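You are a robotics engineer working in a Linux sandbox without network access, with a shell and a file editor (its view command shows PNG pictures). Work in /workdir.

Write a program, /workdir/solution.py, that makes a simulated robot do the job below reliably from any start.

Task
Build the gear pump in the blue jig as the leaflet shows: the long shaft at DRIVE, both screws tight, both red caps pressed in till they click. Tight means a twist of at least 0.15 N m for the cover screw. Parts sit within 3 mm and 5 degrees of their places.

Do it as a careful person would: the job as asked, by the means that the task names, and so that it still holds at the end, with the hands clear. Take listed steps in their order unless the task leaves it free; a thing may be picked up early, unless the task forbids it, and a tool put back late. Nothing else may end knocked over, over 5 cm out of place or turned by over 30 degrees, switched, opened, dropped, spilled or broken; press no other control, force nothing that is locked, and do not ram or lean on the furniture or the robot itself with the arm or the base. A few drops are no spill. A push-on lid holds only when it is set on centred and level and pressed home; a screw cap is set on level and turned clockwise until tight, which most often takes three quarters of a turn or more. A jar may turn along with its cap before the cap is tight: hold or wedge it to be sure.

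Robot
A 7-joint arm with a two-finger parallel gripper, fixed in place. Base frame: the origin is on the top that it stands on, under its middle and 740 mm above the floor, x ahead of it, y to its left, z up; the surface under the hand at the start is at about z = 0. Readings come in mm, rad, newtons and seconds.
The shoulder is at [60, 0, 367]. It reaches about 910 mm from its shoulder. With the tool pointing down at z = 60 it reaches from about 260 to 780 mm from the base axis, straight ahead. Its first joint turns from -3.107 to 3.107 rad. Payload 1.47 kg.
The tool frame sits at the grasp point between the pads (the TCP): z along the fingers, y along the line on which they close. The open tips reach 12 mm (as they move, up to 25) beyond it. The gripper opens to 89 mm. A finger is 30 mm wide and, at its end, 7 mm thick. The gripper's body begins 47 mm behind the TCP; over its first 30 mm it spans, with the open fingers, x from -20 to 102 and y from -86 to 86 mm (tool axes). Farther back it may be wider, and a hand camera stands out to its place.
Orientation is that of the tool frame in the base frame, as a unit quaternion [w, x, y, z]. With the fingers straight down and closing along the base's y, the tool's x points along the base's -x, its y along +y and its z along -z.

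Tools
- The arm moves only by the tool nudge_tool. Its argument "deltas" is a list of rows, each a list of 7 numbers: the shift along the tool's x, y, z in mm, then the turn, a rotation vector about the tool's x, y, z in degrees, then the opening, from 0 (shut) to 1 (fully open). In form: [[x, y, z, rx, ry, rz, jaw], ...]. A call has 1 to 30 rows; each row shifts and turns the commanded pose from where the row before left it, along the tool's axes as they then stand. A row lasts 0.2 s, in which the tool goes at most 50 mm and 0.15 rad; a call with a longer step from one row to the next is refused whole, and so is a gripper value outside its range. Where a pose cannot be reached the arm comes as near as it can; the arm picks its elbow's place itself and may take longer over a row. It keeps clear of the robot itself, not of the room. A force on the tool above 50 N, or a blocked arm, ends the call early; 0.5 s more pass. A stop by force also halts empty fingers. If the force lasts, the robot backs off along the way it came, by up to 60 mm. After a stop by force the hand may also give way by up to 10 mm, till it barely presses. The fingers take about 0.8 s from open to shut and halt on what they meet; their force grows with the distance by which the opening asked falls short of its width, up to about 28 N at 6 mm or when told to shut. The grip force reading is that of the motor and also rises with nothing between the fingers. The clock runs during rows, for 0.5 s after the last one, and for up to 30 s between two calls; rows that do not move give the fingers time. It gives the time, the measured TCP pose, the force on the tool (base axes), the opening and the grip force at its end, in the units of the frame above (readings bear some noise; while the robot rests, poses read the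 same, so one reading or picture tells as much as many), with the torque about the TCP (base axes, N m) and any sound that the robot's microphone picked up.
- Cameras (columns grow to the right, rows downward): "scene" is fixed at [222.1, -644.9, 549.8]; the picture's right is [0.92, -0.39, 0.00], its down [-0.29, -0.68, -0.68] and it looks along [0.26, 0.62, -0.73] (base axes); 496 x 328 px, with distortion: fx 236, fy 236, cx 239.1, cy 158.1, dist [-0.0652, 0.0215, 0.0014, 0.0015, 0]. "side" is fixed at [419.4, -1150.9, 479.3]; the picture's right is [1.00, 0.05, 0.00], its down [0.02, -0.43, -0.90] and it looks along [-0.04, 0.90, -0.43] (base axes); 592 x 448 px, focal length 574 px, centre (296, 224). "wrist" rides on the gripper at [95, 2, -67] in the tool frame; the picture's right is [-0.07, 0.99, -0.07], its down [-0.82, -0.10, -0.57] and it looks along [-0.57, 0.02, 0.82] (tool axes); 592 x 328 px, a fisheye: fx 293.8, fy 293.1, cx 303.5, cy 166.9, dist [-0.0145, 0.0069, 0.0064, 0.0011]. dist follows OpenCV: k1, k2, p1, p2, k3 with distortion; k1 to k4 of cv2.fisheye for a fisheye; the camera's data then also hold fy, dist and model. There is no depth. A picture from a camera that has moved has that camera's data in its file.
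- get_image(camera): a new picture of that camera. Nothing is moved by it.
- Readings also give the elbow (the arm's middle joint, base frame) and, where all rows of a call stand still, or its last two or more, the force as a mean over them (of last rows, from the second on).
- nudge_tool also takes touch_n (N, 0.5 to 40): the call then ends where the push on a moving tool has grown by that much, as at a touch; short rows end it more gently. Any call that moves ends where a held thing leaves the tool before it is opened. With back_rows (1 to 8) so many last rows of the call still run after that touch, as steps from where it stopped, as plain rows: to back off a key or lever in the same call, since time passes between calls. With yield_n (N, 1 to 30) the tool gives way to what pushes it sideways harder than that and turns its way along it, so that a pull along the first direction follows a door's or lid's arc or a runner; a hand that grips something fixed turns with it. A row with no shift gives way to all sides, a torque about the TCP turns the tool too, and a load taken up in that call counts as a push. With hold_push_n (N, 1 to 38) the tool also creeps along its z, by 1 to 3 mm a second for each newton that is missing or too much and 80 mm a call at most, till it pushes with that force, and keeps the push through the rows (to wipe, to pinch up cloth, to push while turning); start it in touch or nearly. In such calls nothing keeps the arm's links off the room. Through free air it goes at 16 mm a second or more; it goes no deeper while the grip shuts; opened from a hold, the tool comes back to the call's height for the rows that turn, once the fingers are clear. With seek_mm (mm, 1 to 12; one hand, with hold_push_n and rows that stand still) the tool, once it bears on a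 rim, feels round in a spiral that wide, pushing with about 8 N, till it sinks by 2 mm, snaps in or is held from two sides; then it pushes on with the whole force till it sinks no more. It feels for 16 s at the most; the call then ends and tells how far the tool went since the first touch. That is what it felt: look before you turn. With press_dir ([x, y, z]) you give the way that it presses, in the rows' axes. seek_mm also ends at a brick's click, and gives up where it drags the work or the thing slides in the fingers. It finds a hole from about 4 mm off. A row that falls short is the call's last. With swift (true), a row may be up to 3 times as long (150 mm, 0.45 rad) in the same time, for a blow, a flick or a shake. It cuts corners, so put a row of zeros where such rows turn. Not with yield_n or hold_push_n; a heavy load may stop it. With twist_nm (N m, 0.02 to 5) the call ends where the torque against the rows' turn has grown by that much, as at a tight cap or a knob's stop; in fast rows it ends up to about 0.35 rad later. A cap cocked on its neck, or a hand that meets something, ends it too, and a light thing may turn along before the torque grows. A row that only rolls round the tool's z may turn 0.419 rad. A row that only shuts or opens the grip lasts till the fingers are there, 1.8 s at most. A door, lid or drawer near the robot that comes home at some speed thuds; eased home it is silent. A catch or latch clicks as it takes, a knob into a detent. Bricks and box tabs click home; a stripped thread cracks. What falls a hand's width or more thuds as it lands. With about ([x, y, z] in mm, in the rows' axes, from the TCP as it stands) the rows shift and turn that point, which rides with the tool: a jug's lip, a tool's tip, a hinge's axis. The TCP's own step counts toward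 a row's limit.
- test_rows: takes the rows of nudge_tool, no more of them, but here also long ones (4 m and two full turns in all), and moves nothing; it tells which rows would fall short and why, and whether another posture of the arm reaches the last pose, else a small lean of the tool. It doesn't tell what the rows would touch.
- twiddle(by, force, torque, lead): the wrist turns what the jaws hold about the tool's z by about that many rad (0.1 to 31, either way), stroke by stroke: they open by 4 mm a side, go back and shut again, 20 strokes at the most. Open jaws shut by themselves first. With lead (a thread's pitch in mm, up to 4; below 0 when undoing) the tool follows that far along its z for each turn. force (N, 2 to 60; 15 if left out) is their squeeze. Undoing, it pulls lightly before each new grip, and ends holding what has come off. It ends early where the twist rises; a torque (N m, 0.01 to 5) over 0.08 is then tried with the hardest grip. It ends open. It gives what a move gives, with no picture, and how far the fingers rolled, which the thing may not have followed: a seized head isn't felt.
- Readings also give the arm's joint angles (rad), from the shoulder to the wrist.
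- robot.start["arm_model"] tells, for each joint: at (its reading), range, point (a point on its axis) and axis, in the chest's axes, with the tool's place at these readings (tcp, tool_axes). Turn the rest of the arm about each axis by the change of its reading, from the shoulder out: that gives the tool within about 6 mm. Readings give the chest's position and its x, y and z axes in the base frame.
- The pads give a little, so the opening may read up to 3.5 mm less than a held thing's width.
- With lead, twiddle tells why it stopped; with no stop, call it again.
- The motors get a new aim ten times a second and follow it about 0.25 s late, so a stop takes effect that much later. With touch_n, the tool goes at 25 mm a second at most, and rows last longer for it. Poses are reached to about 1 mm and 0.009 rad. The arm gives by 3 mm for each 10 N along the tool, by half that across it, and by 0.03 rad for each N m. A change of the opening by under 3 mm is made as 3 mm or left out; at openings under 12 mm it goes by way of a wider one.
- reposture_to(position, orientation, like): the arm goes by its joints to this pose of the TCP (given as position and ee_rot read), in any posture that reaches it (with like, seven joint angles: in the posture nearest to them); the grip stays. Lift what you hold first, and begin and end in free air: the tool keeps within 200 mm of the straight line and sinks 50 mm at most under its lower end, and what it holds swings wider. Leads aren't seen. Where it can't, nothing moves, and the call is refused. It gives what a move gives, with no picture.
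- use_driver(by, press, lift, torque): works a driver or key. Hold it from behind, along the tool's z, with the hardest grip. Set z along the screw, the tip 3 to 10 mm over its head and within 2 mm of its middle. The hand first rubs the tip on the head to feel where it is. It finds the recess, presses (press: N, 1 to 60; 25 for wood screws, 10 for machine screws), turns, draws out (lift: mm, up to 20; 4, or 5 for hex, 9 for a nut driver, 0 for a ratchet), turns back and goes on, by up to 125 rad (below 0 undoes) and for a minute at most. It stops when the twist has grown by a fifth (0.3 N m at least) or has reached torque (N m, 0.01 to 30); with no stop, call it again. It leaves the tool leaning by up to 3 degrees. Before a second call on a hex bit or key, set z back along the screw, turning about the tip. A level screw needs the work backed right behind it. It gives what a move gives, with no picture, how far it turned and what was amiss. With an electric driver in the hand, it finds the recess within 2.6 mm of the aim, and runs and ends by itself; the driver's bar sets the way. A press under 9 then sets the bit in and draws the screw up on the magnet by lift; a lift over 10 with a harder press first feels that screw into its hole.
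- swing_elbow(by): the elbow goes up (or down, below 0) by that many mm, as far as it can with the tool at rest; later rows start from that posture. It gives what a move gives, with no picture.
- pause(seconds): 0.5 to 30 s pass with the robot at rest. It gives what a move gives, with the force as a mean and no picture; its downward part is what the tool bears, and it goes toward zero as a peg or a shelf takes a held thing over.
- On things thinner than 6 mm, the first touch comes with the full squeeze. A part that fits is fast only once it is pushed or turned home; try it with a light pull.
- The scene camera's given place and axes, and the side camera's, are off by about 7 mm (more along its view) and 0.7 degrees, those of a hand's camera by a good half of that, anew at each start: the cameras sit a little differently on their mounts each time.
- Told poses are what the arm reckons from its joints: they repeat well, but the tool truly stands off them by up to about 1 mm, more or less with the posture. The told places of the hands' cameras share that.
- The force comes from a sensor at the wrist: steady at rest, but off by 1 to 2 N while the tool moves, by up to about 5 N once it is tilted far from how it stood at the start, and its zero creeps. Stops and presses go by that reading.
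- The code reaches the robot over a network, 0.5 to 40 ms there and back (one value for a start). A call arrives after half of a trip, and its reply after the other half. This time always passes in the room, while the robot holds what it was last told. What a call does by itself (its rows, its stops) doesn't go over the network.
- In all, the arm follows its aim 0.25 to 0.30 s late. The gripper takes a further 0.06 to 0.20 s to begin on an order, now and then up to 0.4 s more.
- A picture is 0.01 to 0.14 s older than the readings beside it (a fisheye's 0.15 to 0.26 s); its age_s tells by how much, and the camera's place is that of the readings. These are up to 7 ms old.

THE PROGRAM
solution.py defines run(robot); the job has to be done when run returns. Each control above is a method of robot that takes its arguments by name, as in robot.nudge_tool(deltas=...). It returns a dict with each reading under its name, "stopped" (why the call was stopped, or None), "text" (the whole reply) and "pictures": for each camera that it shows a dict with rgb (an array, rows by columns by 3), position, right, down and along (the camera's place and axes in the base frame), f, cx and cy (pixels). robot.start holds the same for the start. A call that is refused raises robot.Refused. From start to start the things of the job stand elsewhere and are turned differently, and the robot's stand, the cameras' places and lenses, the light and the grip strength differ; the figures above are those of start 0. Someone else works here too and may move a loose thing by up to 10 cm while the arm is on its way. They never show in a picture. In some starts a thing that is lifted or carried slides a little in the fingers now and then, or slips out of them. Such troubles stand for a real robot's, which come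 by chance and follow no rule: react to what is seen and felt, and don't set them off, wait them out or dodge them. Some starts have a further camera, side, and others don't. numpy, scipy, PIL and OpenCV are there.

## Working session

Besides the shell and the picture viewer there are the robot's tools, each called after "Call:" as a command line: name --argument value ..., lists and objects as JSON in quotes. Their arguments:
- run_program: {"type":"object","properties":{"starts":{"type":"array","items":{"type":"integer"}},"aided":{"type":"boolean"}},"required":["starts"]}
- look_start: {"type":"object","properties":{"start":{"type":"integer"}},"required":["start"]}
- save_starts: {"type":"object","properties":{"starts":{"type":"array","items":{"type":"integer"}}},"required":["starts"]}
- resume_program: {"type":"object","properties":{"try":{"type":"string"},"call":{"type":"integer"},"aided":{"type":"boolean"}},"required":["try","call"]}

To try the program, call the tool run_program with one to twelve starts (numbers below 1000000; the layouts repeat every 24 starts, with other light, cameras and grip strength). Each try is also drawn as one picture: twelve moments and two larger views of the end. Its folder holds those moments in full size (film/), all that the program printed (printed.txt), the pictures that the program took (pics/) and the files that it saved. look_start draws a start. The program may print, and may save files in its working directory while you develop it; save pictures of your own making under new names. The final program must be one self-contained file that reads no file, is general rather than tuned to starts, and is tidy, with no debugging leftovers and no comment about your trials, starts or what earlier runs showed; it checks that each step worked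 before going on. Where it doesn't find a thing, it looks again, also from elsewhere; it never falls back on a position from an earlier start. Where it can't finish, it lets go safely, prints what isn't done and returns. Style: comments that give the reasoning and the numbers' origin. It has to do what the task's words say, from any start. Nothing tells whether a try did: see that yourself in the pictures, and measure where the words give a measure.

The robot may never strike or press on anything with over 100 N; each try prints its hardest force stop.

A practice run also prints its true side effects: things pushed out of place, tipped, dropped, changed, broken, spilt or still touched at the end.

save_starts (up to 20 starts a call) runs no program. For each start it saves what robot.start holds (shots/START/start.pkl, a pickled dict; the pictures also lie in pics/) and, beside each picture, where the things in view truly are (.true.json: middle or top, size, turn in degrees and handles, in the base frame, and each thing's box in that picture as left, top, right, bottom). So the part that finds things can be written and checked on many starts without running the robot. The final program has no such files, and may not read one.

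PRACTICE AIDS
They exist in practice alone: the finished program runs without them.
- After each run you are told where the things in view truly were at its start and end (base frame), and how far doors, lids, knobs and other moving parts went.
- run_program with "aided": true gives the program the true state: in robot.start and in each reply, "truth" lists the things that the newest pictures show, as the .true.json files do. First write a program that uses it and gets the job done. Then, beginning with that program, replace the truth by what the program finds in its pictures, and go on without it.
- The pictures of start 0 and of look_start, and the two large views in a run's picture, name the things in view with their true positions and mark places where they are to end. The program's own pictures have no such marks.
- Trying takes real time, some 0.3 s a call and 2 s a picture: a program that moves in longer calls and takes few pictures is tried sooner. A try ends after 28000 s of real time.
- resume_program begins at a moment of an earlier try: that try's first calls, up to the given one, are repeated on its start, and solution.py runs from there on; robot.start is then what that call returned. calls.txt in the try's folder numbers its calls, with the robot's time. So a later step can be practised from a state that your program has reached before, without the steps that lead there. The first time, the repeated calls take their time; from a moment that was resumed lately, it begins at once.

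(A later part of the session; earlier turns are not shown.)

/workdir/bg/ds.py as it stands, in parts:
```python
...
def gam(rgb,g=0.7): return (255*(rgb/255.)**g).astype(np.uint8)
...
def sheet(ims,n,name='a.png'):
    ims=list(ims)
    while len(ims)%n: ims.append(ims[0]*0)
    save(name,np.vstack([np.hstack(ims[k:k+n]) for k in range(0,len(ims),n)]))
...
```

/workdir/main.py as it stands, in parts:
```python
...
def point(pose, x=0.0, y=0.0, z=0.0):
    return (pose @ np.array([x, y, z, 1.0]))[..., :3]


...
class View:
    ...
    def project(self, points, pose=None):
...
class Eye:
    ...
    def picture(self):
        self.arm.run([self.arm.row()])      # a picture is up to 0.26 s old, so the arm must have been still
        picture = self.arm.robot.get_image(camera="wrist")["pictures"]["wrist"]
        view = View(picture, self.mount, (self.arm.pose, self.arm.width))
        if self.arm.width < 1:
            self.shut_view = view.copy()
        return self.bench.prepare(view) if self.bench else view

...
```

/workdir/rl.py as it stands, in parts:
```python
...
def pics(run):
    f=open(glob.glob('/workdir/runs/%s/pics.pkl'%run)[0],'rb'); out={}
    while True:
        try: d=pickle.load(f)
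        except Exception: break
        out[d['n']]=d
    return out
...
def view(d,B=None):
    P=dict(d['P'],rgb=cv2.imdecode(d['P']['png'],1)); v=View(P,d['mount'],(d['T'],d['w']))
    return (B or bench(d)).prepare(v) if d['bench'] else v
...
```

View /workdir/v/a.png

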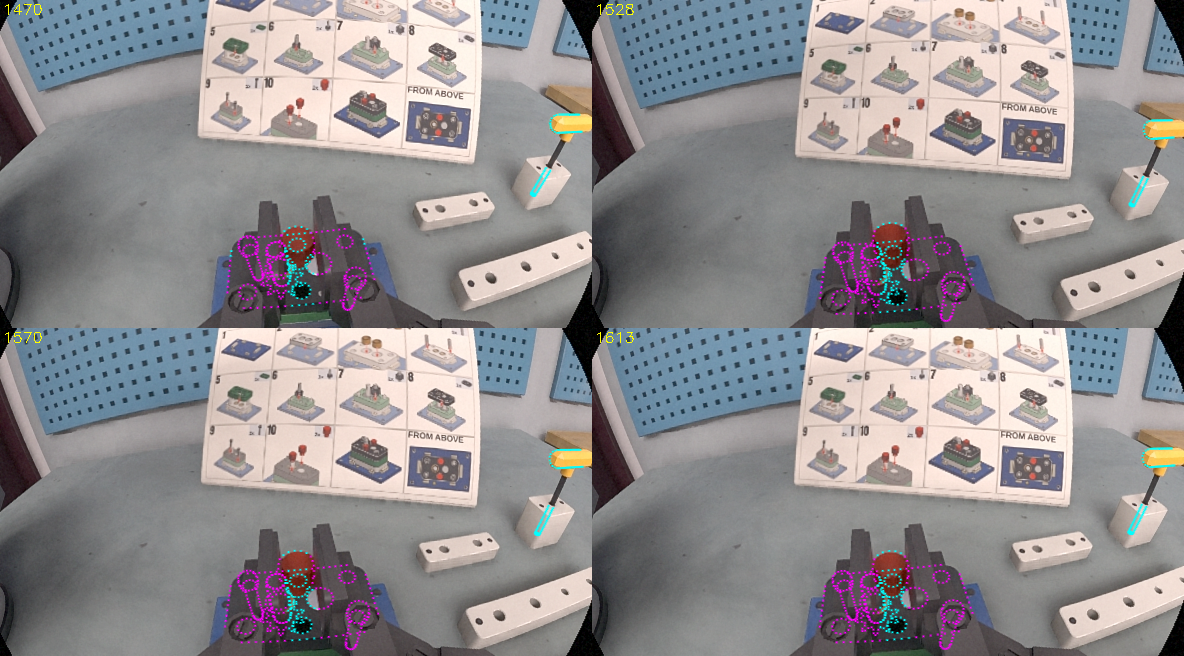

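```bash
cd /workdir && cat runs/051_start74/printed.txt | tail -12; W=170 ./lg 051_start74 1005 1036 | cut -c1-170; ./ev 051_start74 1036 1720 | grep -v "LOST" | cut -c1-200 | head -30
```

```text
[395] drive gear: it does not seem to be where it was
[495] cover: it does not seem to be where it was
[766] tightening the screws: the key has slid in the fingers and is taken anew
[932] tightening the screws: the key has slid in the fingers and is taken anew
[1033] tightening the screws: the key has slid in the fingers and is taken anew
[1034] tightening the screws: the part slipped out of the fingers
[1091] tightening the screws: it does not seem to be where it was
[1387] tightening the screws: it hangs 42.4 mm above its seat
[1715] Stopped: no hex key was found. Not done: screw, cap, cap.
1005 1525.1 tighten_screws/drive/tighten/lift_off [-58.1 16.8 251.3] F [-0.5 -0.1 -0.8] T 0.03 -0.08 0.01 w 18.1 
1006 1526.1 tighten_screws/drive/tighten/lift_off/turn [-59.2 17.3 248.] F [-0.4 -0.1 -0.9] T 0.03 -0.07 0.01 w 18.1 
1006 1526.1 TURN -2 yaw -32 depth -72.7 twist 0.01 F [-0.4 -0.1 -0.9] tip [0. 0.] head [-33.6 15.7 63.] 
1007 1527.2 tighten_screws/drive/tighten/lift_off [-59.3 16.5 255.4] F [-0.4 -0.2 -1.] T 0.05 -0.07 0.01 w 18.1 
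1008 1528.2 tighten_screws/drive/tighten/lift_off/turn [-61.1 17. 252.2] F [-0.4 -0.2 -0.9] T 0.04 -0.06 0.02 w 18.1 
1008 1528.2 TURN -2 yaw -30 depth -76.9 twist 0.02 F [-0.4 -0.2 -0.9] tip [0. 0.] head [-33.6 15.7 63.] 
1009 1529.4 tighten_screws/drive/tighten/lift_off [-61.3 17.1 258.5] F [-0.3 -0.2 -1.] T 0.03 -0.05 0.00 w 18.1 
1010 1530.3 tighten_screws/drive/tighten/lift_off/turn [-62.8 17.2 256.] F [-0.1 -0.2 -0.7] T 0.04 -0.03 0.02 w 18.1 
1010 1530.3 TURN -2 yaw -28 depth -80.7 twist 0.02 F [-0.1 -0.2 -0.7] tip [0. 0.] head [-33.6 15.7 63.] 
1011 1531.5 tighten_screws/drive/tighten/lift_off [-63.2 16.7 262.7] F [-0.4 0. -1.1] T 0.01 -0.06 0.01 w 18.1 
1012 1532.4 tighten_screws/drive/tighten/lift_off/turn [-64.8 17.1 259.1] F [-0.1 -0.1 -0.7] T 0.03 -0.01 0.01 w 18.1 
1012 1532.4 TURN -2 yaw -26 depth -83.8 twist 0.00 F [-0.1 -0.1 -0.7] tip [0. 0.] head [-33.6 15.7 63.] 
1013 1533.6 tighten_screws/drive/tighten/lift_off [-64.7 16.8 266.5] F [-0.5 -0.3 -1.1] T 0.06 -0.08 0.01 w 18.1 
1014 1534.6 tighten_screws/drive/tighten/lift_off/turn [-66.6 16.6 262.9] F [0. 0. -0.8] T 0.01 -0.01 0.02 w 18.1 
1014 1534.6 TURN -2 yaw -24 depth -87.6 twist 0.01 F [0. 0. -0.8] tip [0. 0.] head [-33.6 15.7 63.] 
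1015 1535.7 tighten_screws/drive/tighten/lift_off [-66.8 16.9 270.5] F [-0.3 -0.2 -0.9] T 0.03 -0.05 0.01 w 18.1 
1016 1536.7 tighten_screws/drive/tighten/lift_off/turn [-67.8 17.5 267.1] F [-0.4 -0.3 -0.7] T 0.05 -0.07 0.01 w 18.1 
1016 1536.7 TURN -2 yaw -22 depth -91.8 twist 0.02 F [-0.4 -0.3 -0.7] tip [0. 0.] head [-33.6 15.7 63.] 
1017 1537.9 tighten_screws/drive/tighten/lift_off [-67.5 17.1 274.] F [-0.3 0. -1.] T 0.01 -0.04 0.01 w 18.1 
1018 1538.8 tighten_screws/drive/tighten/lift_off/turn [-69.4 17.4 269.9] F [-0.1 -0.3 -0.9] T 0.06 -0.03 0.01 w 18.1 
1018 1538.8 TURN -2 yaw -20 depth -94.6 twist 0.01 F [-0.1 -0.3 -0.9] tip [0. 0.] head [-33.6 15.7 63.] 
1019 1539.8 tighten_screws/drive/tighten/lift_off/rise [-69.1 17.2 274.5] F [-0.4 -0.1 -0.8] T 0.02 -0.06 0.01 w 18.1 
1020 1540.8 tighten_screws/drive/tighten/search/feel_tip [-69.3 16.6 288.1] F [-0.1 -0.2 -1.1] T 0.04 -0.03 0.02 w 18.1 
1021 1545.3 tighten_screws/drive/tighten/search/feel_tip/swing [-34.4 16.3 288.] F [-0.1 -0.3 -0.8] T 0.04 -0.02 0.01 w 18.1 
1022 1546.5 tighten_screws/drive/tighten/search/feel_tip [-35.6 -0.6 288.5] F [-0.2 0.1 -0.8] T -0.01 -0.03 0.01 w 18.1 
1023 1553.0 tighten_screws/drive/tighten/search/feel_tip/feel [-35.2 -0.9 201.1] F [0.1 -0.2 -0.6] T 0.03 0.00 0.02 w 18.1 
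1024 1555.0 tighten_screws/drive/tighten/search/feel_tip/feel [-34.3 -1. 187.6] F [-0.1 0.2 0.5] T 0.03 0.02 0.01 w 18.1 stopped in row 7: the force on the tool changed b
1025 1556.5 tighten_screws/drive/tighten/search/feel_tip [-66.2 -0.4 195.6] F [0. -0.2 -0.7] T 0.03 0.00 0.01 w 18.1 
1026 1558.1 tighten_screws/drive/tighten/search/feel_tip/feel [-65. -0.1 184.1] F [-0.2 -0.2 -0.7] T 0.04 -0.04 0.02 w 18.1 
1027 1559.5 tighten_screws/drive/tighten/search/feel_tip [-63.6 -0.5 183.8] F [-0.4 -0.1 -0.7] T 0.01 -0.08 0.02 w 18.1 
1028 1560.8 tighten_screws/drive/tighten/search/feel_tip [-62.7 0.1 183.9] F [-0.1 -0.4 -0.7] T 0.05 -0.03 0.01 w 18.1 
1029 1562.2 tighten_screws/drive/tighten/search/feel_tip [-60. -0.4 184.4] F [0. -0.3 -0.5] T 0.05 0.00 0.01 w 18.1 
1030 1563.5 tighten_screws/drive/tighten/search/feel_tip [-57.6 -0.7 184.2] F [-0.3 -0.1 -0.6] T 0.01 -0.05 0.02 w 18.1 
1031 1564.9 tighten_screws/drive/tighten/search/feel_tip [-56.4 -0.7 184.] F [-0.1 0. -0.7] T 0.00 -0.03 0.01 w 18.1 
1032 1566.3 tighten_screws/drive/tighten/search/feel_tip [-54.8 0.5 183.8] F [-1. 0.8 -1.] T 0.12 0.13 0.01 w 18.1 
1033 1570.6 tighten_screws/drive/tighten/search/feel_tip [-58.9 0.1 311.4] F [0. 0.2 -0.8] T -0.02 -0.01 0.00 w 18.1 
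1033 1570.6 FELT [0. -4.3 -23.3]
1033 1570.6 PRINT tightening the screws: the key has slid in the fingers and is taken anew
1034 1573.3 tighten_screws/fit/clear_hand/stow_key/hover/travel/cross [306.5 71.3 203.] F [0. 0.1 -0.4] T 0.00 -0.01 0.02 w 0.0 the held thing left the tool; the commande
1034 1573.3 PRINT tightening the screws: the part slipped out of the fingers
1035 1576.2 tighten_screws/fit/secure/tamp/hover/travel/cross [-34.2 15.4 159.4] F [-0.3 0. -0.3] T 0.02 -0.06 0.02 w 0.0 heard: thud
1036 1577.4 tighten_screws/fit/secure/tamp/hover/travel [-33.5 16.4 113.7] F [0.1 -0.2 0.1] T 0.03 0.00 0.02 w 0.0 
1038 1581.2 TAMP screw 3.1
1042 1585.7 PUMP True [-1. -0.5 0.1 -0.4] slid [-1. -0.5] q 0.77
1050 1594.0 RECOGNISE 2 views 2s hex key [325.2 -41.1 -3.4] T87 ev9.7
1058 1605.0 RECOGNISE 2 views 2s hex key [325.4 -39.3 0.2] T91 ev9.7
1058 1605.0 MOVE hex key 3s seat=None pick h-88 l0 place h167 l0 w6.2 open16.2 short-0.0 [75. -0. 20.1] [-56.4 -116.3 1.6]
1084 1646.5 RECOGNISE 2 views 1s hex key [0. -129.1 -3.4] T87 ev10.5
1084 1646.5 MOVE hex key 0s seat=(310, 75, -6) pick h166 l3 place h-120 l-84 w6.2 open16.2 short-0.0 [46.7 -0. 14.5] [310. 75. -6.]
1091 1655.7 PRINT tightening the screws: it does not seem to be where it was
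1096 1664.8 TAMP screw 3.1
1100 1668.2 PUMP True [-1.1 -0.6 0. -0.4] slid [-1.1 -0.6] q 0.73
1108 1675.6 RECOGNISE 2 views 1s hex key [-1. -127.8 -3.4] T87 ev9.0
1108 1675.6 MOVE hex key 0s seat=(310, 75, -6) pick h166 l3 place h-120 l-84 w6.2 open16.2 short-0.0 [46.7 -0. 14.5] [310. 75. -6.]
1163 1753.0 LOWERED hex key calls 38 off [-0.2 0.4 3.1 -0.2 0.2 -0.]
1187 1781.2 RECOGNISE 6 views 4s hex key [334.8 219.5 -3.4] T87 ev10.0
1195 1794.0 RECOGNISE 2 views 1s hex key [334.8 218.5 -3.4] T87 ev9.0
1195 1794.0 MOVE hex key 0s seat=None pick h171 l-17 place h6 l-17 w6.2 open16.2 short-0.0 [-58.7 0. 2.3] [-57.6 -136.5 -6.4]
1219 1826.8 RECOGNISE 2 views 1s hex key [-2.5 -130.2 -3.4] T87 ev9.6
1219 1826.8 MOVE hex key 0s seat=(310, 75, -6) pick h-173 l3 place h-120 l-84 w6.2 open16.2 short-0.0 [46.7 -0. 14.5] [310. 75. -6.]
1270 1902.8 LOWERED hex key calls 36 off [0.2 -0.2 3.1 0.1 0.2 -0.1]
1295 1931.8 RECOGNISE 6 views 4s hex key [196.8 110.7 -3.4] T87 ev7.5
1303 1943.2 RECOGNISE 2 views 1s hex key [197.9 109.8 -3.4] T87 ev7.4
1303 1943.2 MOVE hex key 0s seat=(310, 75, -6) pick h-111 l3 place h-120 l-84 w6.2 open16.2 short-0.0 [46.7 -0. 14.5] [310. 75. -6.]
1387 2063.0 PRINT tightening the screws: it hangs 42.4 mm above its seat
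1400 2084.3 TAMP screw 3.0
1404 2088.2 PUMP True [-1. -0.5 -0. -0.5] slid [-1. -0.5] q 0.73
1412 2097.5 RECOGNISE 2 views 1s hex key [-1.2 -129.8 -3.4] T87 ev10.2
1412 2097.5 MOVE hex key 0s seat=(310, 75, -6) pick h159 l3 place h-120 l-84 w6.2 open16.2 short-0.0 [46.7 -0. 14.5] [310. 75. -6.]
1473 2180.0 LOWERED hex key calls 45 off [-1.4 -0.9 3. -0.3 0.4 0.]
1498 2209.7 RECOGNISE 6 views 3s hex key [187.6 152.5 -3.4] T87 ev2.0
1535 2255.4 RECOGNISE 5 views 3s hex key [190.9 152.2 -3.4] T87 ev1.4
```

View /workdir/runs/051_start74/film.png

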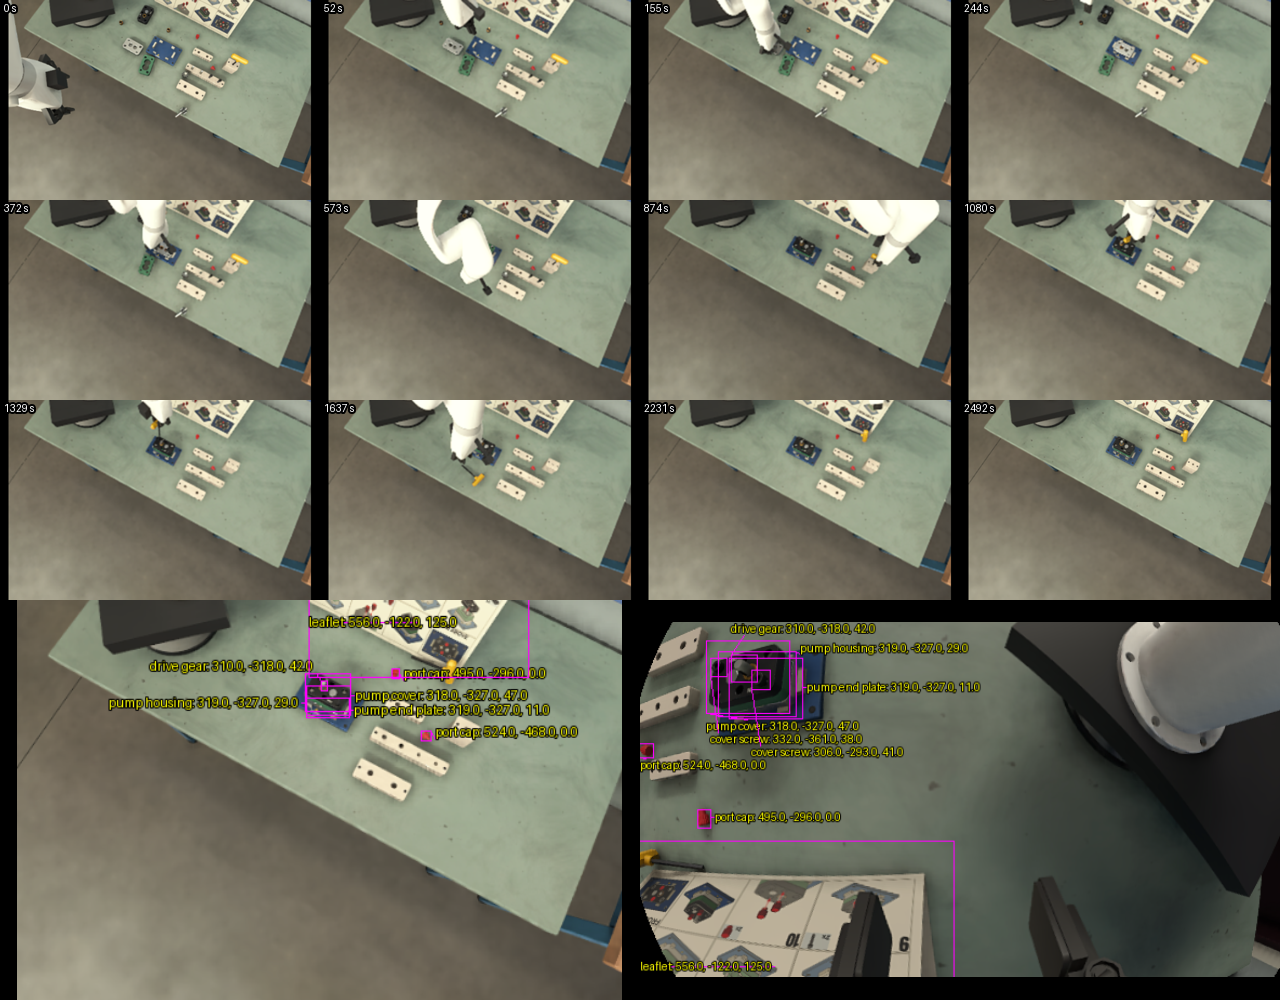

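```bash
cd /workdir; W=175 ./lg 051_start74 962 984 | sed 's/tighten_screws\///' | cut -c1-150; echo; W=200 ./lg 051_start74 1116 1165 | sed 's/tighten_screws\/put_key_back\/advance\///' | cut -c1-110
```

```text
 962 1470.9 put_key_back/find/close_views/travel/cross [278.3 26.3 178.8] F [-0.7 0.2 -0.8] T 0.02 -0.16 -0.01 w 0.0 
 963 1471.9 put_key_back/find/close_views/travel [278.7 28. 179.3] F [-1. 0.3 -0.8] T 0.00 -0.18 -0.02 w 0.0 
 965 1472.7 put_key_back/find/close_views/picture PIC
 965 1472.7 RECOGNISE 2 views 2s hex key [307.6 76.3 52.] T0 ev10.0
 966 1476.2 take/approach/hover/travel/cross [307.1 74.8 148.7] F [-0.5 -0.1 -0.7] T 0.02 -0.09 0.01 w 0.0 
 967 1477.1 take/approach/hover/travel [306.4 75.1 147.6] F [-0.3 -0.1 -0.5] T 0.02 -0.05 0.02 w 40.0 
 968 1478.1 take/approach/settle [307.9 74.9 148.5] F [-0.4 -0.2 -0.5] T 0.04 -0.06 0.01 w 40.0 
 969 1479.0 take/approach/settle [306.6 75.1 148.6] F [-0.2 -0.2 -0.5] T 0.03 -0.04 0.01 w 40.0 
 970 1481.6 take/grasp/feel [307. 74.8 106.3] F [-0.3 -0.1 -0.2] T 0.02 -0.04 0.01 w 40.0 
 971 1482.8 take/grasp/jaws [306.9 74.6 106.3] F [0.1 -0.2 -0.4] T 0.02 -0.06 0.01 w 17.8 
 972 1485.5 take/withdraw [306.8 75.1 159.9] F [-0.3 -0.1 -1.1] T 0.01 -0.07 0.02 w 18.1 
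 973 1486.9 drive/hover/travel/glide [306.5 74.6 164.6] F [-0.3 0. -0.9] T 0.00 -0.04 0.01 w 18.1 
 974 1490.5 drive/hover/travel/cross [-31.5 14.7 197.9] F [0.9 -1.1 4.5] T -0.15 -0.23 0.01 w 18.1 
 975 1491.4 drive/hover/travel [-32. 15.4 198.2] F [0.2 -1.7 6.9] T -0.09 -0.16 0.01 w 18.1 
 976 1492.6 drive/tighten/set_down/swing [-33.2 15.5 198.1] F [0.7 -1.7 7.2] T -0.25 -0.28 0.00 w 18.1 
 977 1493.5 drive/tighten/set_down/feel [-32.9 15.3 198.2] F [-0.8 -0.2 -0.1] T 0.03 -0.04 0.00 w 18.1 stopped in row 2: the force on the tool changed
 978 1496.3 drive/tighten/turn [-34.3 14.3 198.] F [-2.3 0.7 6.6] T 0.21 0.12 0.02 w 18.1 
 978 1496.3 TURN 60 yaw -60 depth -22.7 twist 0.01 F [-2.3 0.7 6.6] tip [0. 0.] head [-33.6 15.7 63.] 
 979 1497.5 drive/tighten/lift_off [-34.6 15. 202.2] F [-0.4 -0.1 -0.9] T 0.03 -0.07 0.01 w 18.1 
 980 1498.4 drive/tighten/lift_off/turn [-36.5 15.4 198.9] F [-0.3 0. -0.8] T 0.01 -0.06 0.01 w 18.1 
 980 1498.4 TURN -2 yaw -58 depth -23.6 twist 0.00 F [-0.3 0. -0.8] tip [0. 0.] head [-33.6 15.7 63.] 
 981 1499.6 drive/tighten/lift_off [-36.3 15.6 206.] F [-0.4 -0.2 -0.8] T 0.04 -0.07 0.01 w 18.1 
 982 1500.5 drive/tighten/lift_off/turn [-38.2 15.8 203.5] F [-0.6 -0.2 -0.9] T 0.04 -0.09 0.01 w 18.1 
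 982 1500.5 TURN -2 yaw -56 depth -28.2 twist 0.00 F [-0.6 -0.2 -0.9] tip [0. 0.] head [-33.6 15.7 63.] 
 983 1501.7 drive/tighten/lift_off [-38.4 15.8 209.9] F [-0.5 0. -1.1] T 0.00 -0.07 0.01 w 18.1 
 984 1502.7 drive/tighten/lift_off/turn [-39.8 15.3 206.7] F [-0.5 -0.1 -1.] T 0.03 -0.09 0.02 w 18.1 
 984 1502.7 TURN -2 yaw -54 depth -31.4 twist 0.01 F [-0.5 -0.1 -1.] tip [0. 0.] head [-33.6 15.7 63.] 

1116 1688.4 take/grasp [11.4 -130. 17.] F [-0.3 0. 0.1] T 0.00 -0.04 0.02 w 16.6 
1117 1689.5 take/grasp/jaws [11.4 -130. 16.9] F [0. 0.1 0.1] T -0.03 -0.01 0.03 w 6.7 
1118 1691.5 take/withdraw [11.6 -130.5 41.9] F [-0.2 0. -0.6] T 0.03 -0.03 0.02 w 6.7 
1119 1693.1 insert/hover/travel/glide [11.1 -130.3 146.2] F [-0.2 0.1 -0.6] T 0.00 -0.02 0.02 w 6.7 
1120 1693.1 insert/hover/travel/cross reposture_to REFUSED it found no way there; nothing moved
1121 1695.2 insert/hover/travel/cross/cross [141.3 -22.1 106.4] F [-1.4 1. -0.6] T -0.07 -0.14 -0.15 w 6.7 
1122 1697.2 insert/hover/travel/cross/cross [299.7 58.4 146.6] F [-1.5 1.8 -0.9] T 0.05 -0.05 -0.32 w 6.7 
1123 1698.2 insert/hover/travel [299.4 58.7 123.6] F [-1.7 1.9 -0.6] T 0.03 -0.02 -0.34 w 6.7 
1125 1699.0 insert/picture PIC
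1126 1700.0 L [300. 59.1 124.] F [-1.2 1.7 -0.5] T 0.03 0.01 -0.31 w 6.7 
1127 1701.2 L/feel [299.8 59.4 114.2] F [-1.3 1.7 -0.5] T 0.05 0.00 -0.30 w 6.7 
1128 1702.1 L/settle [299.1 58. 115.1] F [-1.2 1.8 -0.6] T 0.05 -0.01 -0.32 w 6.7 
1129 1703.1 L/settle [299.7 59.3 113.7] F [-1.5 1.8 -0.5] T 0.04 0.01 -0.32 w 6.7 
1130 1705.2 L/feel [300.1 58.1 109.3] F [-1.1 1. 2.3] T 0.00 -0.02 -0.33 w 6.7 
1131 1706.2 L/feel [299.9 58.4 109.4] F [-1.9 1.9 2.] T 0.08 0.01 -0.29 w 6.7 stopped in row 2: the force on t
1132 1707.4 L/press/ease [298.2 58.6 109.3] F [-0.6 0.5 5.] T 0.00 -0.15 -0.32 w 6.7 
1133 1708.7 L [298.2 58.4 109.3] F [-0.5 2. 3.1] T 0.10 -0.12 -0.28 w 6.7 
1134 1710.1 L/feel [298.4 57.6 109.4] F [-1.1 1.7 1.3] T 0.03 -0.04 -0.33 w 6.7 stopped in row 4: the force on
1135 1711.3 L/press/ease [297.3 57.5 109.6] F [-0.7 0.6 6.2] T -0.02 -0.14 -0.35 w 6.7 
1136 1712.4 L/press/ease [297. 57.6 109.6] F [-1.6 1.9 1.] T 0.05 -0.02 -0.33 w 6.7 
1137 1713.8 L [300.5 59.7 111.6] F [-1.6 1.7 -0.4] T 0.03 0.02 -0.31 w 6.7 
1138 1715.7 L/feel [301.2 60. 109.2] F [-1.2 1.8 0.8] T 0.04 -0.01 -0.33 w 6.7 stopped in row 7: the force on 
1139 1716.8 L/press/ease [300.5 60. 109.2] F [-0.6 0.4 5.8] T -0.04 -0.11 -0.35 w 6.7 
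1140 1718.0 L/press/ease [300.4 60.6 109.2] F [0.7 -0.5 1.1] T -0.10 -0.17 -0.37 w 6.7 
1141 1719.4 L [299.4 57.4 110.9] F [-1.5 1.9 -0.5] T 0.04 0.02 -0.34 w 6.7 
1142 1721.3 L/feel [300.6 58. 109.1] F [-1.2 1.4 0.7] T 0.02 -0.02 -0.32 w 6.7 stopped in row 7: the force on 
1143 1722.5 L/press/ease [299.4 57.5 109.1] F [-0.2 0.4 5.7] T -0.02 -0.17 -0.31 w 6.7 
1144 1723.6 L/press/ease [299.6 57.8 109.2] F [-1.3 1.8 2.5] T 0.05 -0.06 -0.33 w 6.7 
1145 1725.0 L [298.9 60.1 111.4] F [-1.5 1.8 -0.5] T 0.04 0.01 -0.33 w 6.7 
1146 1726.9 L/feel [299.4 60.4 109.3] F [-1.3 1.5 0.3] T 0.03 -0.03 -0.32 w 6.7 stopped in row 7: the force on
1147 1728.1 L/press/ease [298. 60.2 109.3] F [-1.4 1.5 6.6] T 0.07 -0.10 -0.32 w 6.7 
1148 1729.2 L/press/ease [297.7 60.4 109.4] F [-1.8 1.6 2.7] T 0.07 -0.04 -0.26 w 6.7 
1149 1730.6 L [300.2 58.3 110.9] F [-1.3 1.8 -0.6] T 0.04 0.01 -0.33 w 6.7 
1150 1732.6 L/feel [301.3 58.9 109.1] F [-1.8 2.1 0.6] T 0.06 0.00 -0.34 w 6.7 stopped in row 7: the force on 
1151 1733.8 L/press/ease [300.4 58.5 109.1] F [-0.5 0.4 5.6] T -0.02 -0.11 -0.32 w 6.7 
1152 1734.9 L/press/ease [299.6 59.4 109.4] F [-1.8 1.7 3.1] T 0.06 0.00 -0.32 w 6.7 
1153 1736.3 L [298.1 58.5 110.8] F [-1.5 1.7 -0.4] T 0.03 0.03 -0.32 w 6.7 
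1154 1738.0 L/feel [298.7 58.7 109.4] F [-1.5 1.7 0.9] T 0.05 0.01 -0.31 w 6.7 stopped in row 6: the force on 
1155 1739.1 L/press/ease [297.6 58.4 109.3] F [-1.2 1.4 6.4] T 0.03 -0.06 -0.34 w 6.7 
1156 1740.3 L/press/ease [296.8 58.7 109.4] F [-1.3 1.7 1.4] T 0.03 0.02 -0.31 w 6.7 
1157 1741.7 L [298.6 57.1 111.2] F [-1.5 1.9 -0.4] T 0.03 0.04 -0.35 w 6.7 
1158 1743.6 L/feel [299.3 57.2 109.2] F [-1.2 1.7 0.5] T 0.02 -0.02 -0.35 w 6.7 stopped in row 7: the force on
1159 1744.8 L/press/ease [298. 56.7 109.3] F [-1.3 1.6 6.5] T 0.05 -0.07 -0.31 w 6.7 
1160 1745.9 L/press/ease [297.5 56.8 109.4] F [-1.8 2. 3.1] T 0.07 0.03 -0.32 w 6.7 
1161 1747.3 L [300.9 61.1 111.4] F [-1.6 1.7 -0.3] T 0.02 0.03 -0.32 w 6.7 
1162 1749.5 L/feel [301.3 61.5 105.5] F [0.8 0. 0.7] T -0.06 -0.09 -0.29 w 6.7 
1163 1753.0 L/feel [301.5 61.3 65.] F [1.4 -0.1 0.4] T -0.10 -0.13 -0.33 w 6.7 
1163 1753.0 LOWERED hex key calls 38 off [-0.2 0.4 3.1 -0.2 0.2 -0.]
1164 1754.2 insert/let_go/jaws [300.3 61.6 64.1] F [-1.3 1.6 0.3] T 0.03 0.04 -0.29 w 28.1 
1165 1755.7 insert/let_go [300.3 60.7 108.8] F [-1.2 1.7 -0.4] T 0.03 0.02 -0.32 w 28.1 
```

```bash
cd /workdir && for r in runs/04[046]_* runs/051_*; do echo -n "$(basename $r): "; grep -E "FELT|STOWED|slipped out" $r/log.txt | sed -E 's/.*FELT \[ *[-0-9.]+ +([-0-9.]+) +([-0-9.]+) *\]/\1,\2/; s/.*STOWED.*/|/; s/.*PRINT (.{4}).*slipped.*/SLIP(\1)/' | tr '\n' ' '; echo; done; sed -n '/^class Key/,/^END_PLATE/p' src/02_parts.py
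```

```text
040_start38: SLIP(cove) -2.9,-4.7 -3.9,-4.8 -8.9,-6.5 | 
040_start39: 0.,-0.1 0.1,-3.3 | 
040_start40: -0.9,-1.9 -7.1,-6.8 | 
040_start41: 
040_start42: 1.5,-0.4 1.4,-0.4 1.5,-0.4 1.2,-0.1 -2.8,-0.3 -3.1,-4.2 -3.,-4.3 -3.,-4.2 -3.1,-4. -2.9,-4. -2.8,-4. -4.9,-15.5 SLIP(tigh) SLIP(tigh) 
040_start43: 
040_start44: 0.1,-0.2 -1.1,-9.3 -1.2,-16.7 | 0.7,0.1 0.9,0.2 -1.,-3.7 -4.5,-9.1 | -1.5,-4. | 
040_start46: -1.2,0.1 -1.3,0.4 | 
040_start47: SLIP(hous) SLIP(tigh) 
040_start49: SLIP(scre) -0.8,-3.6 -5.8,-7.3 | SLIP(cap:) 
044_start48: 0.6,-0.5 | 
044_start50: | 
044_start52: SLIP(driv) SLIP(scre) | 
044_start53: 0.2,-0.7 0.1,-0.8 0.2,-0.7 | -2.1,-0.4 | 
044_start54: | 
044_start55: -1.3,0. | 
044_start56: SLIP(end ) SLIP(end ) 
044_start57: SLIP(dowe) SLIP(scre) SLIP(scre) SLIP(scre) -4.1,-1.9 -7.5,-2.5 -9.2,-2.7 -11.3,-2.8 -19.2,-3.2 | -3.3,0.8 -8.1,-1.1 | 
044_start58: 
044_start59: -0.6,-0.1 | 
046_start60: SLIP(end ) SLIP(scre) 
046_start62: -0.7,0.2 -0.,0.1 | 
046_start63: SLIP(end ) -0.2,-2.7 -0.9,-6. -8.9,-15.7 | -3.5,-5.9 | 
046_start64: 
046_start65: -5.9,-0.8 -14.2,-3.3 | -0.5,-0.3 -11.4,-2.6 -12.5,-2.7 -10.5,-2.2 | 
046_start66: SLIP(end ) SLIP(hous) SLIP(driv) -1.4,-4.4 -4.4,-6.8 -3.3,-7. -3.3,-10. | -0.5,-4.9 | 
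046_start67: 0.5,0.1 | 
046_start68: SLIP(idle) -0.8,-5.4 | 
046_start69: SLIP(driv) 0.9,0.3 | 
046_start70: SLIP(cove) -0.1,-4.6 0.1,-24.9 | -0.4,-3.7 -0.6,-6.6 | 
051_start71: SLIP(bush) SLIP(idle) -1.,0. -3.1,-5.7 -8.1,-8.3 | -0.1,0.2 -1.,-2.9 -2.4,-6.7 -3.8,-11.9 | -0.6,0.1 -2.1,-4.4 | 
051_start72: SLIP(hous) -2.2,-3.4 -7.8,-5.8 | 
051_start73: SLIP(hous) -0.2,-2.5 -2.7,-6.1 -2.7,-6.2 | 
051_start74: -2.3,-5.2 -9.4,-6.1 -13.6,-13.4 | -0.6,-2.7 -4.6,-7.2 -8.9,-13.6 | -4.3,-23.3 SLIP(tigh) 
051_start75: SLIP(scre) -0.5,-12.6 | -3.4,-4.5 -2.6,-4.7 | SLIP(cap:) 
051_start76: SLIP(scre) 0.2,-0.1 0.3,-0.1 | 
051_start77: SLIP(idle) 0.3,-9. | -0.7,-8.1 | | 
051_start78: | 
051_start79: -0.9,0.5 -13.9,-2.3 | 1.,0.2 -5.3,-1.5 -5.2,-1.2 -7.9,-2.5 -6.,-2.1 -13.1,-3.5 -11.8,-3.6 | -10.5,-2.2 -17.9,-3.3 | 1.1,-0.1 -5.2,-2. | 
051_start80: SLIP(bush) SLIP(cove) 0.2,-4. -4.8,-14.1 -5.7,-14. | -0.3,-13.1 | -4.4,-23.6 -5.2,-23.4 | -0.9,0.1 -4.7,-6.9 -4.7,-6.6 -5.6,-9.7 | -3.6,-0.1 -3.5,-7.3 | 
class Key(Turned):
    """The hex key: a shaft, a neck and, along its y, a 72 x 18 x 18 handle with all its edges bevelled."""
    period = 180
    HANDLE = 107        # the height of the handle's middle
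    CORNERS = np.vstack([np.stack(combinations(*3 * [(-1, 1)]), -1) * half
                         for half in ((9, 30.7, 3.7), (3.7, 36, 3.7), (3.7, 30.7, 9))]) + [0, 0, HANDLE]

    def __init__(self):
        super().__init__("hex key", "yellow", [(0, 88, 3.1), (88, 98, 7), (98, 116, 9)], rests=(87, 180))
        self.skin = np.vstack([self.skin[:48], self.CORNERS])

    def edges(self, eye, held=False):
        """The handle's outline and the end of the shaft."""
        rays = (self.CORNERS - eye) @ np.linalg.svd([eye - [0, 0, self.HANDLE]])[2].T
        hull = cv2.convexHull((rays[:, 1:] / rays[:, :1]).astype(np.float32), returnPoints=False)
        end, _, *flanks = self.section_edges(eye, False, 0, 44, self.sections[0, 2])
        return np.vstack([sides(self.CORNERS[hull.ravel()], 0.5, 2.5), end] + flanks)

    def swatches(self, eye):
        return {self.material: block((0, 0), (-30, 30), (self.HANDLE, self.HANDLE), 8)}

    def yaws(self, tilt):
        return super().yaws(tilt) if tilt else np.arange(0, self.period, 5.0)


DRIVE_X = -12.5         # where the drive shaft stands; the idler's is opposite
PORTS = ((0, -17.4), (0, 17.4))
BOSS_TOP = 17.6         # the shaft seal and the disc over the idler stand this high on the cover

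END_PLATE = Slab("end plate", "grey", 18, [(x, 0, 18, 9.4) for x in (DRIVE_X, -DRIVE_X)], period=180)
```

```bash
cd /workdir && W=170 ./ev 051_start75 905 1420 | grep -v "6 views 0s cap LOST" | cut -c1-170 | head -48
```

```text
 912 1452.3 RECOGNISE 2 views 2s hex key [310.9 75.5 52.] T-0 ev9.8
 921 1470.9 RECOGNISE 2 views 1s cap [261.8 29.3 -2.] T90 ev4.3
 921 1470.9 MOVE cap 2s seat=None pick h56 l14 place h86 l14 w20.0 open30.0 short-0.0 [8. 10. 22.] [90. 139.4 -2.]
 945 1509.5 RECOGNISE 2 views 0s cap [79. 138.1 -2.] T90 ev4.6
 945 1509.5 MOVE cap 2s seat=None pick h-3 l27 place h2 l-63 w16.0 open26.0 short0.1 [5.3 0. 22.3] [-10. 140. -10.]
 969 1547.8 RECOGNISE 2 views 0s cap [-9.2 140.3 0.] T180 ev5.3
 969 1547.8 MOVE cap 2s seat=None pick h6 l26 place h6 l-34 w16.0 open26.0 short-0.0 [2.6 -0. 32.4] [88.7 140.3 6.9]
 995 1587.0 RECOGNISE 2 views 1s cap [184.3 178.1 -2.] T90 ev4.6
 995 1587.0 MOVE cap 3s seat=None pick h93 l27 place h-73 l-63 w16.0 open26.0 short0.1 [5.3 0. 22.3] [80. 140. -10.]
1023 1629.3 RECOGNISE 2 views 1s cap [79.2 133.5 -2.] T90 ev4.5; cap [81.8 208.5 -2.] T90 ev3.4
1023 1629.3 MOVE cap 2s seat=None pick h90 l27 place h2 l-63 w16.0 open26.0 short0.1 [5.3 0. 22.3] [-10. 140. -10.]
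1048 1670.0 RECOGNISE 2 views 0s cap [-9.1 140.3 0.] T180 ev5.2
1048 1670.0 MOVE cap 3s seat=None pick h5 l-61 place h-174 l-1 w16.0 open26.0 short-0.0 [-17.2 0. 22.9] [78.7 130.3 6.9]
1068 1703.4 PRINT cap: it was moved again and again without coming to lie well
1076 1716.3 RECOGNISE 2 views 1s cap [77.3 128.6 -2.] T90 ev4.0
1076 1716.3 MOVE cap 4s seat=None pick h4 l-55 place h2 l35 w16.0 open26.0 short-0.0 [-11.4 0. 20.1] [-10. 140. -10.]
1102 1759.2 RECOGNISE 2 views 0s cap [-6.7 141.1 0.] T180 ev5.3
1102 1759.2 MOVE cap 2s seat=None pick h11 l33 place h17 l-27 w16.0 open26.0 short0.3 [9.3 0. 30.] [78.3 132.5 6.9]
1126 1795.3 RECOGNISE 2 views 1s cap [68.7 130.4 -2.] T90 ev4.2
1126 1795.3 MOVE cap 4s seat=None pick h6 l1 place h-159 l1 w16.0 open26.0 short-0.0 [-6. 0. 19.1] [-10.7 143.7 -2.]
1148 1831.6 RECOGNISE 2 views 1s cap [81.5 209.1 -2.] T90 ev3.0
1148 1831.6 MOVE none 0s
1163 1867.7 RECOGNISE 2 views 0s cap [114.6 204.9 -2.] T90 ev3.1
1172 1881.2 RECOGNISE 2 views 0s cap [114.7 205.3 -2.] T90 ev3.4
1172 1881.2 MOVE none 0s
1190 1922.8 RECOGNISE 2 views 0s cap [163.3 201.4 -2.] T90 ev3.2
1199 1934.1 RECOGNISE 2 views 1s cap [-20.3 142.7 -2.] T90 ev4.5
1199 1934.1 MOVE cap 3s seat=None pick h21 l27 place h-28 l-63 w16.0 open26.0 short0.1 [5.3 0. 22.3] [340. -120. -10.]
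1214 1961.9 PRINT cap: it was moved again and again without coming to lie well
1223 1977.3 RECOGNISE 2 views 0s cap [338.6 -120.1 0.] T180 ev5.4
1223 1977.3 MOVE cap 2s seat=None pick h-159 l-61 place h-164 l-4 w16.0 open26.0 short0.1 [-17.2 -0. 25.9] [18.7 120.3 6.9]
1249 2013.9 RECOGNISE 2 views 1s cap [15.2 128.6 -2.] T90 ev4.4
1249 2013.9 MOVE cap 1s seat=None pick h9 l-55 place h122 l35 w16.0 open26.0 short-0.0 [-11.4 0. 20.1] [340. -120. -10.]
1275 2059.9 RECOGNISE 2 views 0s cap [162.4 200.9 -2.] T90 ev3.5
1275 2059.9 MOVE none 0s
1296 2118.6 RECOGNISE 2 views 1s cap [229.4 216.2 -2.] T90 ev4.6
1296 2118.6 MOVE cap 1s seat=None pick h128 l15 place h173 l15 w16.0 open26.0 short-0.0 [0.2 0. 21.5] [19.9 118.8 -2.]
1323 2154.9 RECOGNISE 2 views 1s cap [8.4 117.9 -2.] T90 ev4.5
1323 2154.9 MOVE cap 4s seat=None pick h-6 l27 place h-28 l-63 w16.0 open26.0 short0.1 [5.3 0. 22.3] [340. -120. -10.]
1349 2199.6 RECOGNISE 2 views 1s cap [339.8 -123.9 0.] T0 ev2.8; cap LOST
1365 2223.5 RECOGNISE 6 views 1s cap LOST
1365 2223.5 MOVE cap 0s seat=(0, 17.4, 44) pick h119 l-0 place h56 l0 w16.0 open26.0 short1.8 [-0. -0. 13.] [-0.2 17.9 45.3]
1367 2228.5 PRINT cap: the arm did not get to its pose ()
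1376 2242.5 RECOGNISE 2 views 1s cap [328.3 -131.8 -2.] T90 ev4.8
1376 2242.5 MOVE cap 2s seat=None pick h-145 l27 place h-73 l-63 w16.0 open26.0 short0.1 [5.3 0. 22.3] [80. 140. -10.]
1405 2283.4 RECOGNISE 2 views 0s cap [81.1 139.4 0.] T180 ev5.3
1405 2283.4 MOVE cap 3s seat=None pick h163 l-54 place h-177 l3 w16.0 open26.0 short0.2 [-14.9 0. 27.5] [8.3 122.5 6.9]
```

```bash
cd /workdir && python3 - <<'E'
from rl import *
D=pics('051_start75'); ims=[]
for n,p in [(945,(79,138,-2)),(969,(-9,140,0)),(1048,(-9,140,0)),(1102,(-7,141,0)),(1223,(338,-120,0)),(1349,(340,-124,0))]:
    ks=sorted(k for k in D if k<=n)[-2:]
    for k in ks:
        d=D[k]; v=view(d); h=30; u,w=v.project(point(d['bench']['jig'],*p)).round().astype(int)
        im=np.pad(gam(v.picture['rgb']),((h,h),(h,h),(0,0)))[w:w+2*h,u:u+2*h]; im=cv2.resize(im,(280,280),interpolation=cv2.INTER_CUBIC)
        a,b=v.project(point(d['bench']['jig'],*p)),v.project(point(d['bench']['jig'],p[0],p[1],p[2]+10))
        cv2.arrowedLine(im,(30,240),tuple((np.array([30,240])+(b-a)*4).astype(int).tolist()),(255,255,0),1)
        cv2.putText(im,str(k),(2,14),0,.5,(255,255,0),1); ims.append(im)
sheet(ims,4)
E
sed -n '/^CAP/,/^KEY/p' src/02_parts.py; sed -n '/^class Turned/,/^class Gear/p' src/02_parts.py | head -75
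```

```text
CAP = Turned("cap", "red", [(0, 8, 5.1), (8, 20, 8)], rests=(0, 90, 180))
KEY = Key()
class Turned:
    """A part made of round sections, each given as (from z, to z, radius)."""
    period = 360

    def __init__(self, name, material, sections, rests, reversible=False, bore=0):
        self.name, self.material, self.sections = name, material, np.array(sections, float)
        self.rests, self.reversible, self.bore = rests, reversible, bore
        self.length = self.sections[-1, 1]
        self.skin = np.vstack([circle(0, 0, z, radius, 12) for low, high, radius in sections for z in (low, high)])

    def edges(self, eye, held=False):
        above = from_above(eye) and not held
        rows = np.vstack([rows for section in self.sections for rows in self.section_edges(eye, above, *section)])
        # On a plain part only the outline shows, where the line of sight misses the part both before
        # and behind. Teeth and metal end faces also stand out against the part itself.
        steps = np.arange(1, 45, 1.2)
        if self.material in ("red", "black") or not (above or isinstance(self, Gear)):
            steps = np.r_[steps, -steps]
        rows = rows[~self.contains(rows[:, None, :3] + steps[:, None] * unit(eye - rows[:, :3])[:, None]).any(1)]
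        if self.bore and above:
            rows = np.vstack([rows, loop(circle(0, 0, self.length, self.bore, 16))])
        return rows

    def contains(self, points):
        z, out = points[..., 2], np.hypot(points[..., 0], points[..., 1])
        radius = self.sections[np.searchsorted(self.sections[:-1, 1], z), 2]
        near_step = np.abs(z[..., None] - self.sections[:-1, 1]).min(-1, initial=1) < 0.2
        return (z > 0.2) & (z < self.length - 0.2) & (out < np.where(near_step, self.sections[0, 2], radius) - 0.7)

    def section_edges(self, eye, above, low, high, radius):
        rows = [loop(circle(0, 0, z, radius - 0.5, 16)) for z in (low, high)]       # the rims are chamfered
        aside = np.hypot(*eye[:2])
        if aside > 3 * radius:
            for side in (-1, 1):
                tangent = spin("z", bearing(eye) + side * np.degrees(np.arccos(radius / aside)))
                rows.append(stretch(point(tangent, radius, 0, low + 0.5), point(tangent, radius, 0, high - 0.5),
                                    2 * np.linalg.norm(eye) / aside))
        return rows

    def swatches(self, eye):
        if from_above(eye):
            return {self.material: circle(0, 0, self.length, (self.bore + self.sections[-1, 2]) / 2, 8)}
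        return {self.material: np.c_[np.zeros((8, 2)), np.linspace(2.5, self.length - 2.5, 8)]}

    def yaws(self, tilt):
        """Steps in which the ends move by about 3 mm."""
        if tilt % 180 == 0:
            return np.zeros(1)
        return np.arange(0, 180 if self.reversible and tilt == 90 else 360, 360 / round(self.length))

    def resting(self, tilt):
        """The pose at that tilt with the middle over the origin and the lowest point at z = 0."""
        pose = spin("y", tilt) @ shift(0, 0, -self.length / 2)
        return raised(pose, -place(pose, self.skin)[:, 2].min())

    def obstacles(self, pose):
        return list(place(pose, self.skin).reshape(len(self.sections), -1, 3))

    def rod(self, pose, count):
        z = np.linspace(5, self.length - 5, count)
        return place(pose, [[0, 0, z[0]], [0, 0, z[-1]]]), self.sections[np.searchsorted(self.sections[:-1, 1], z), 2]


class Gear(Turned):
```

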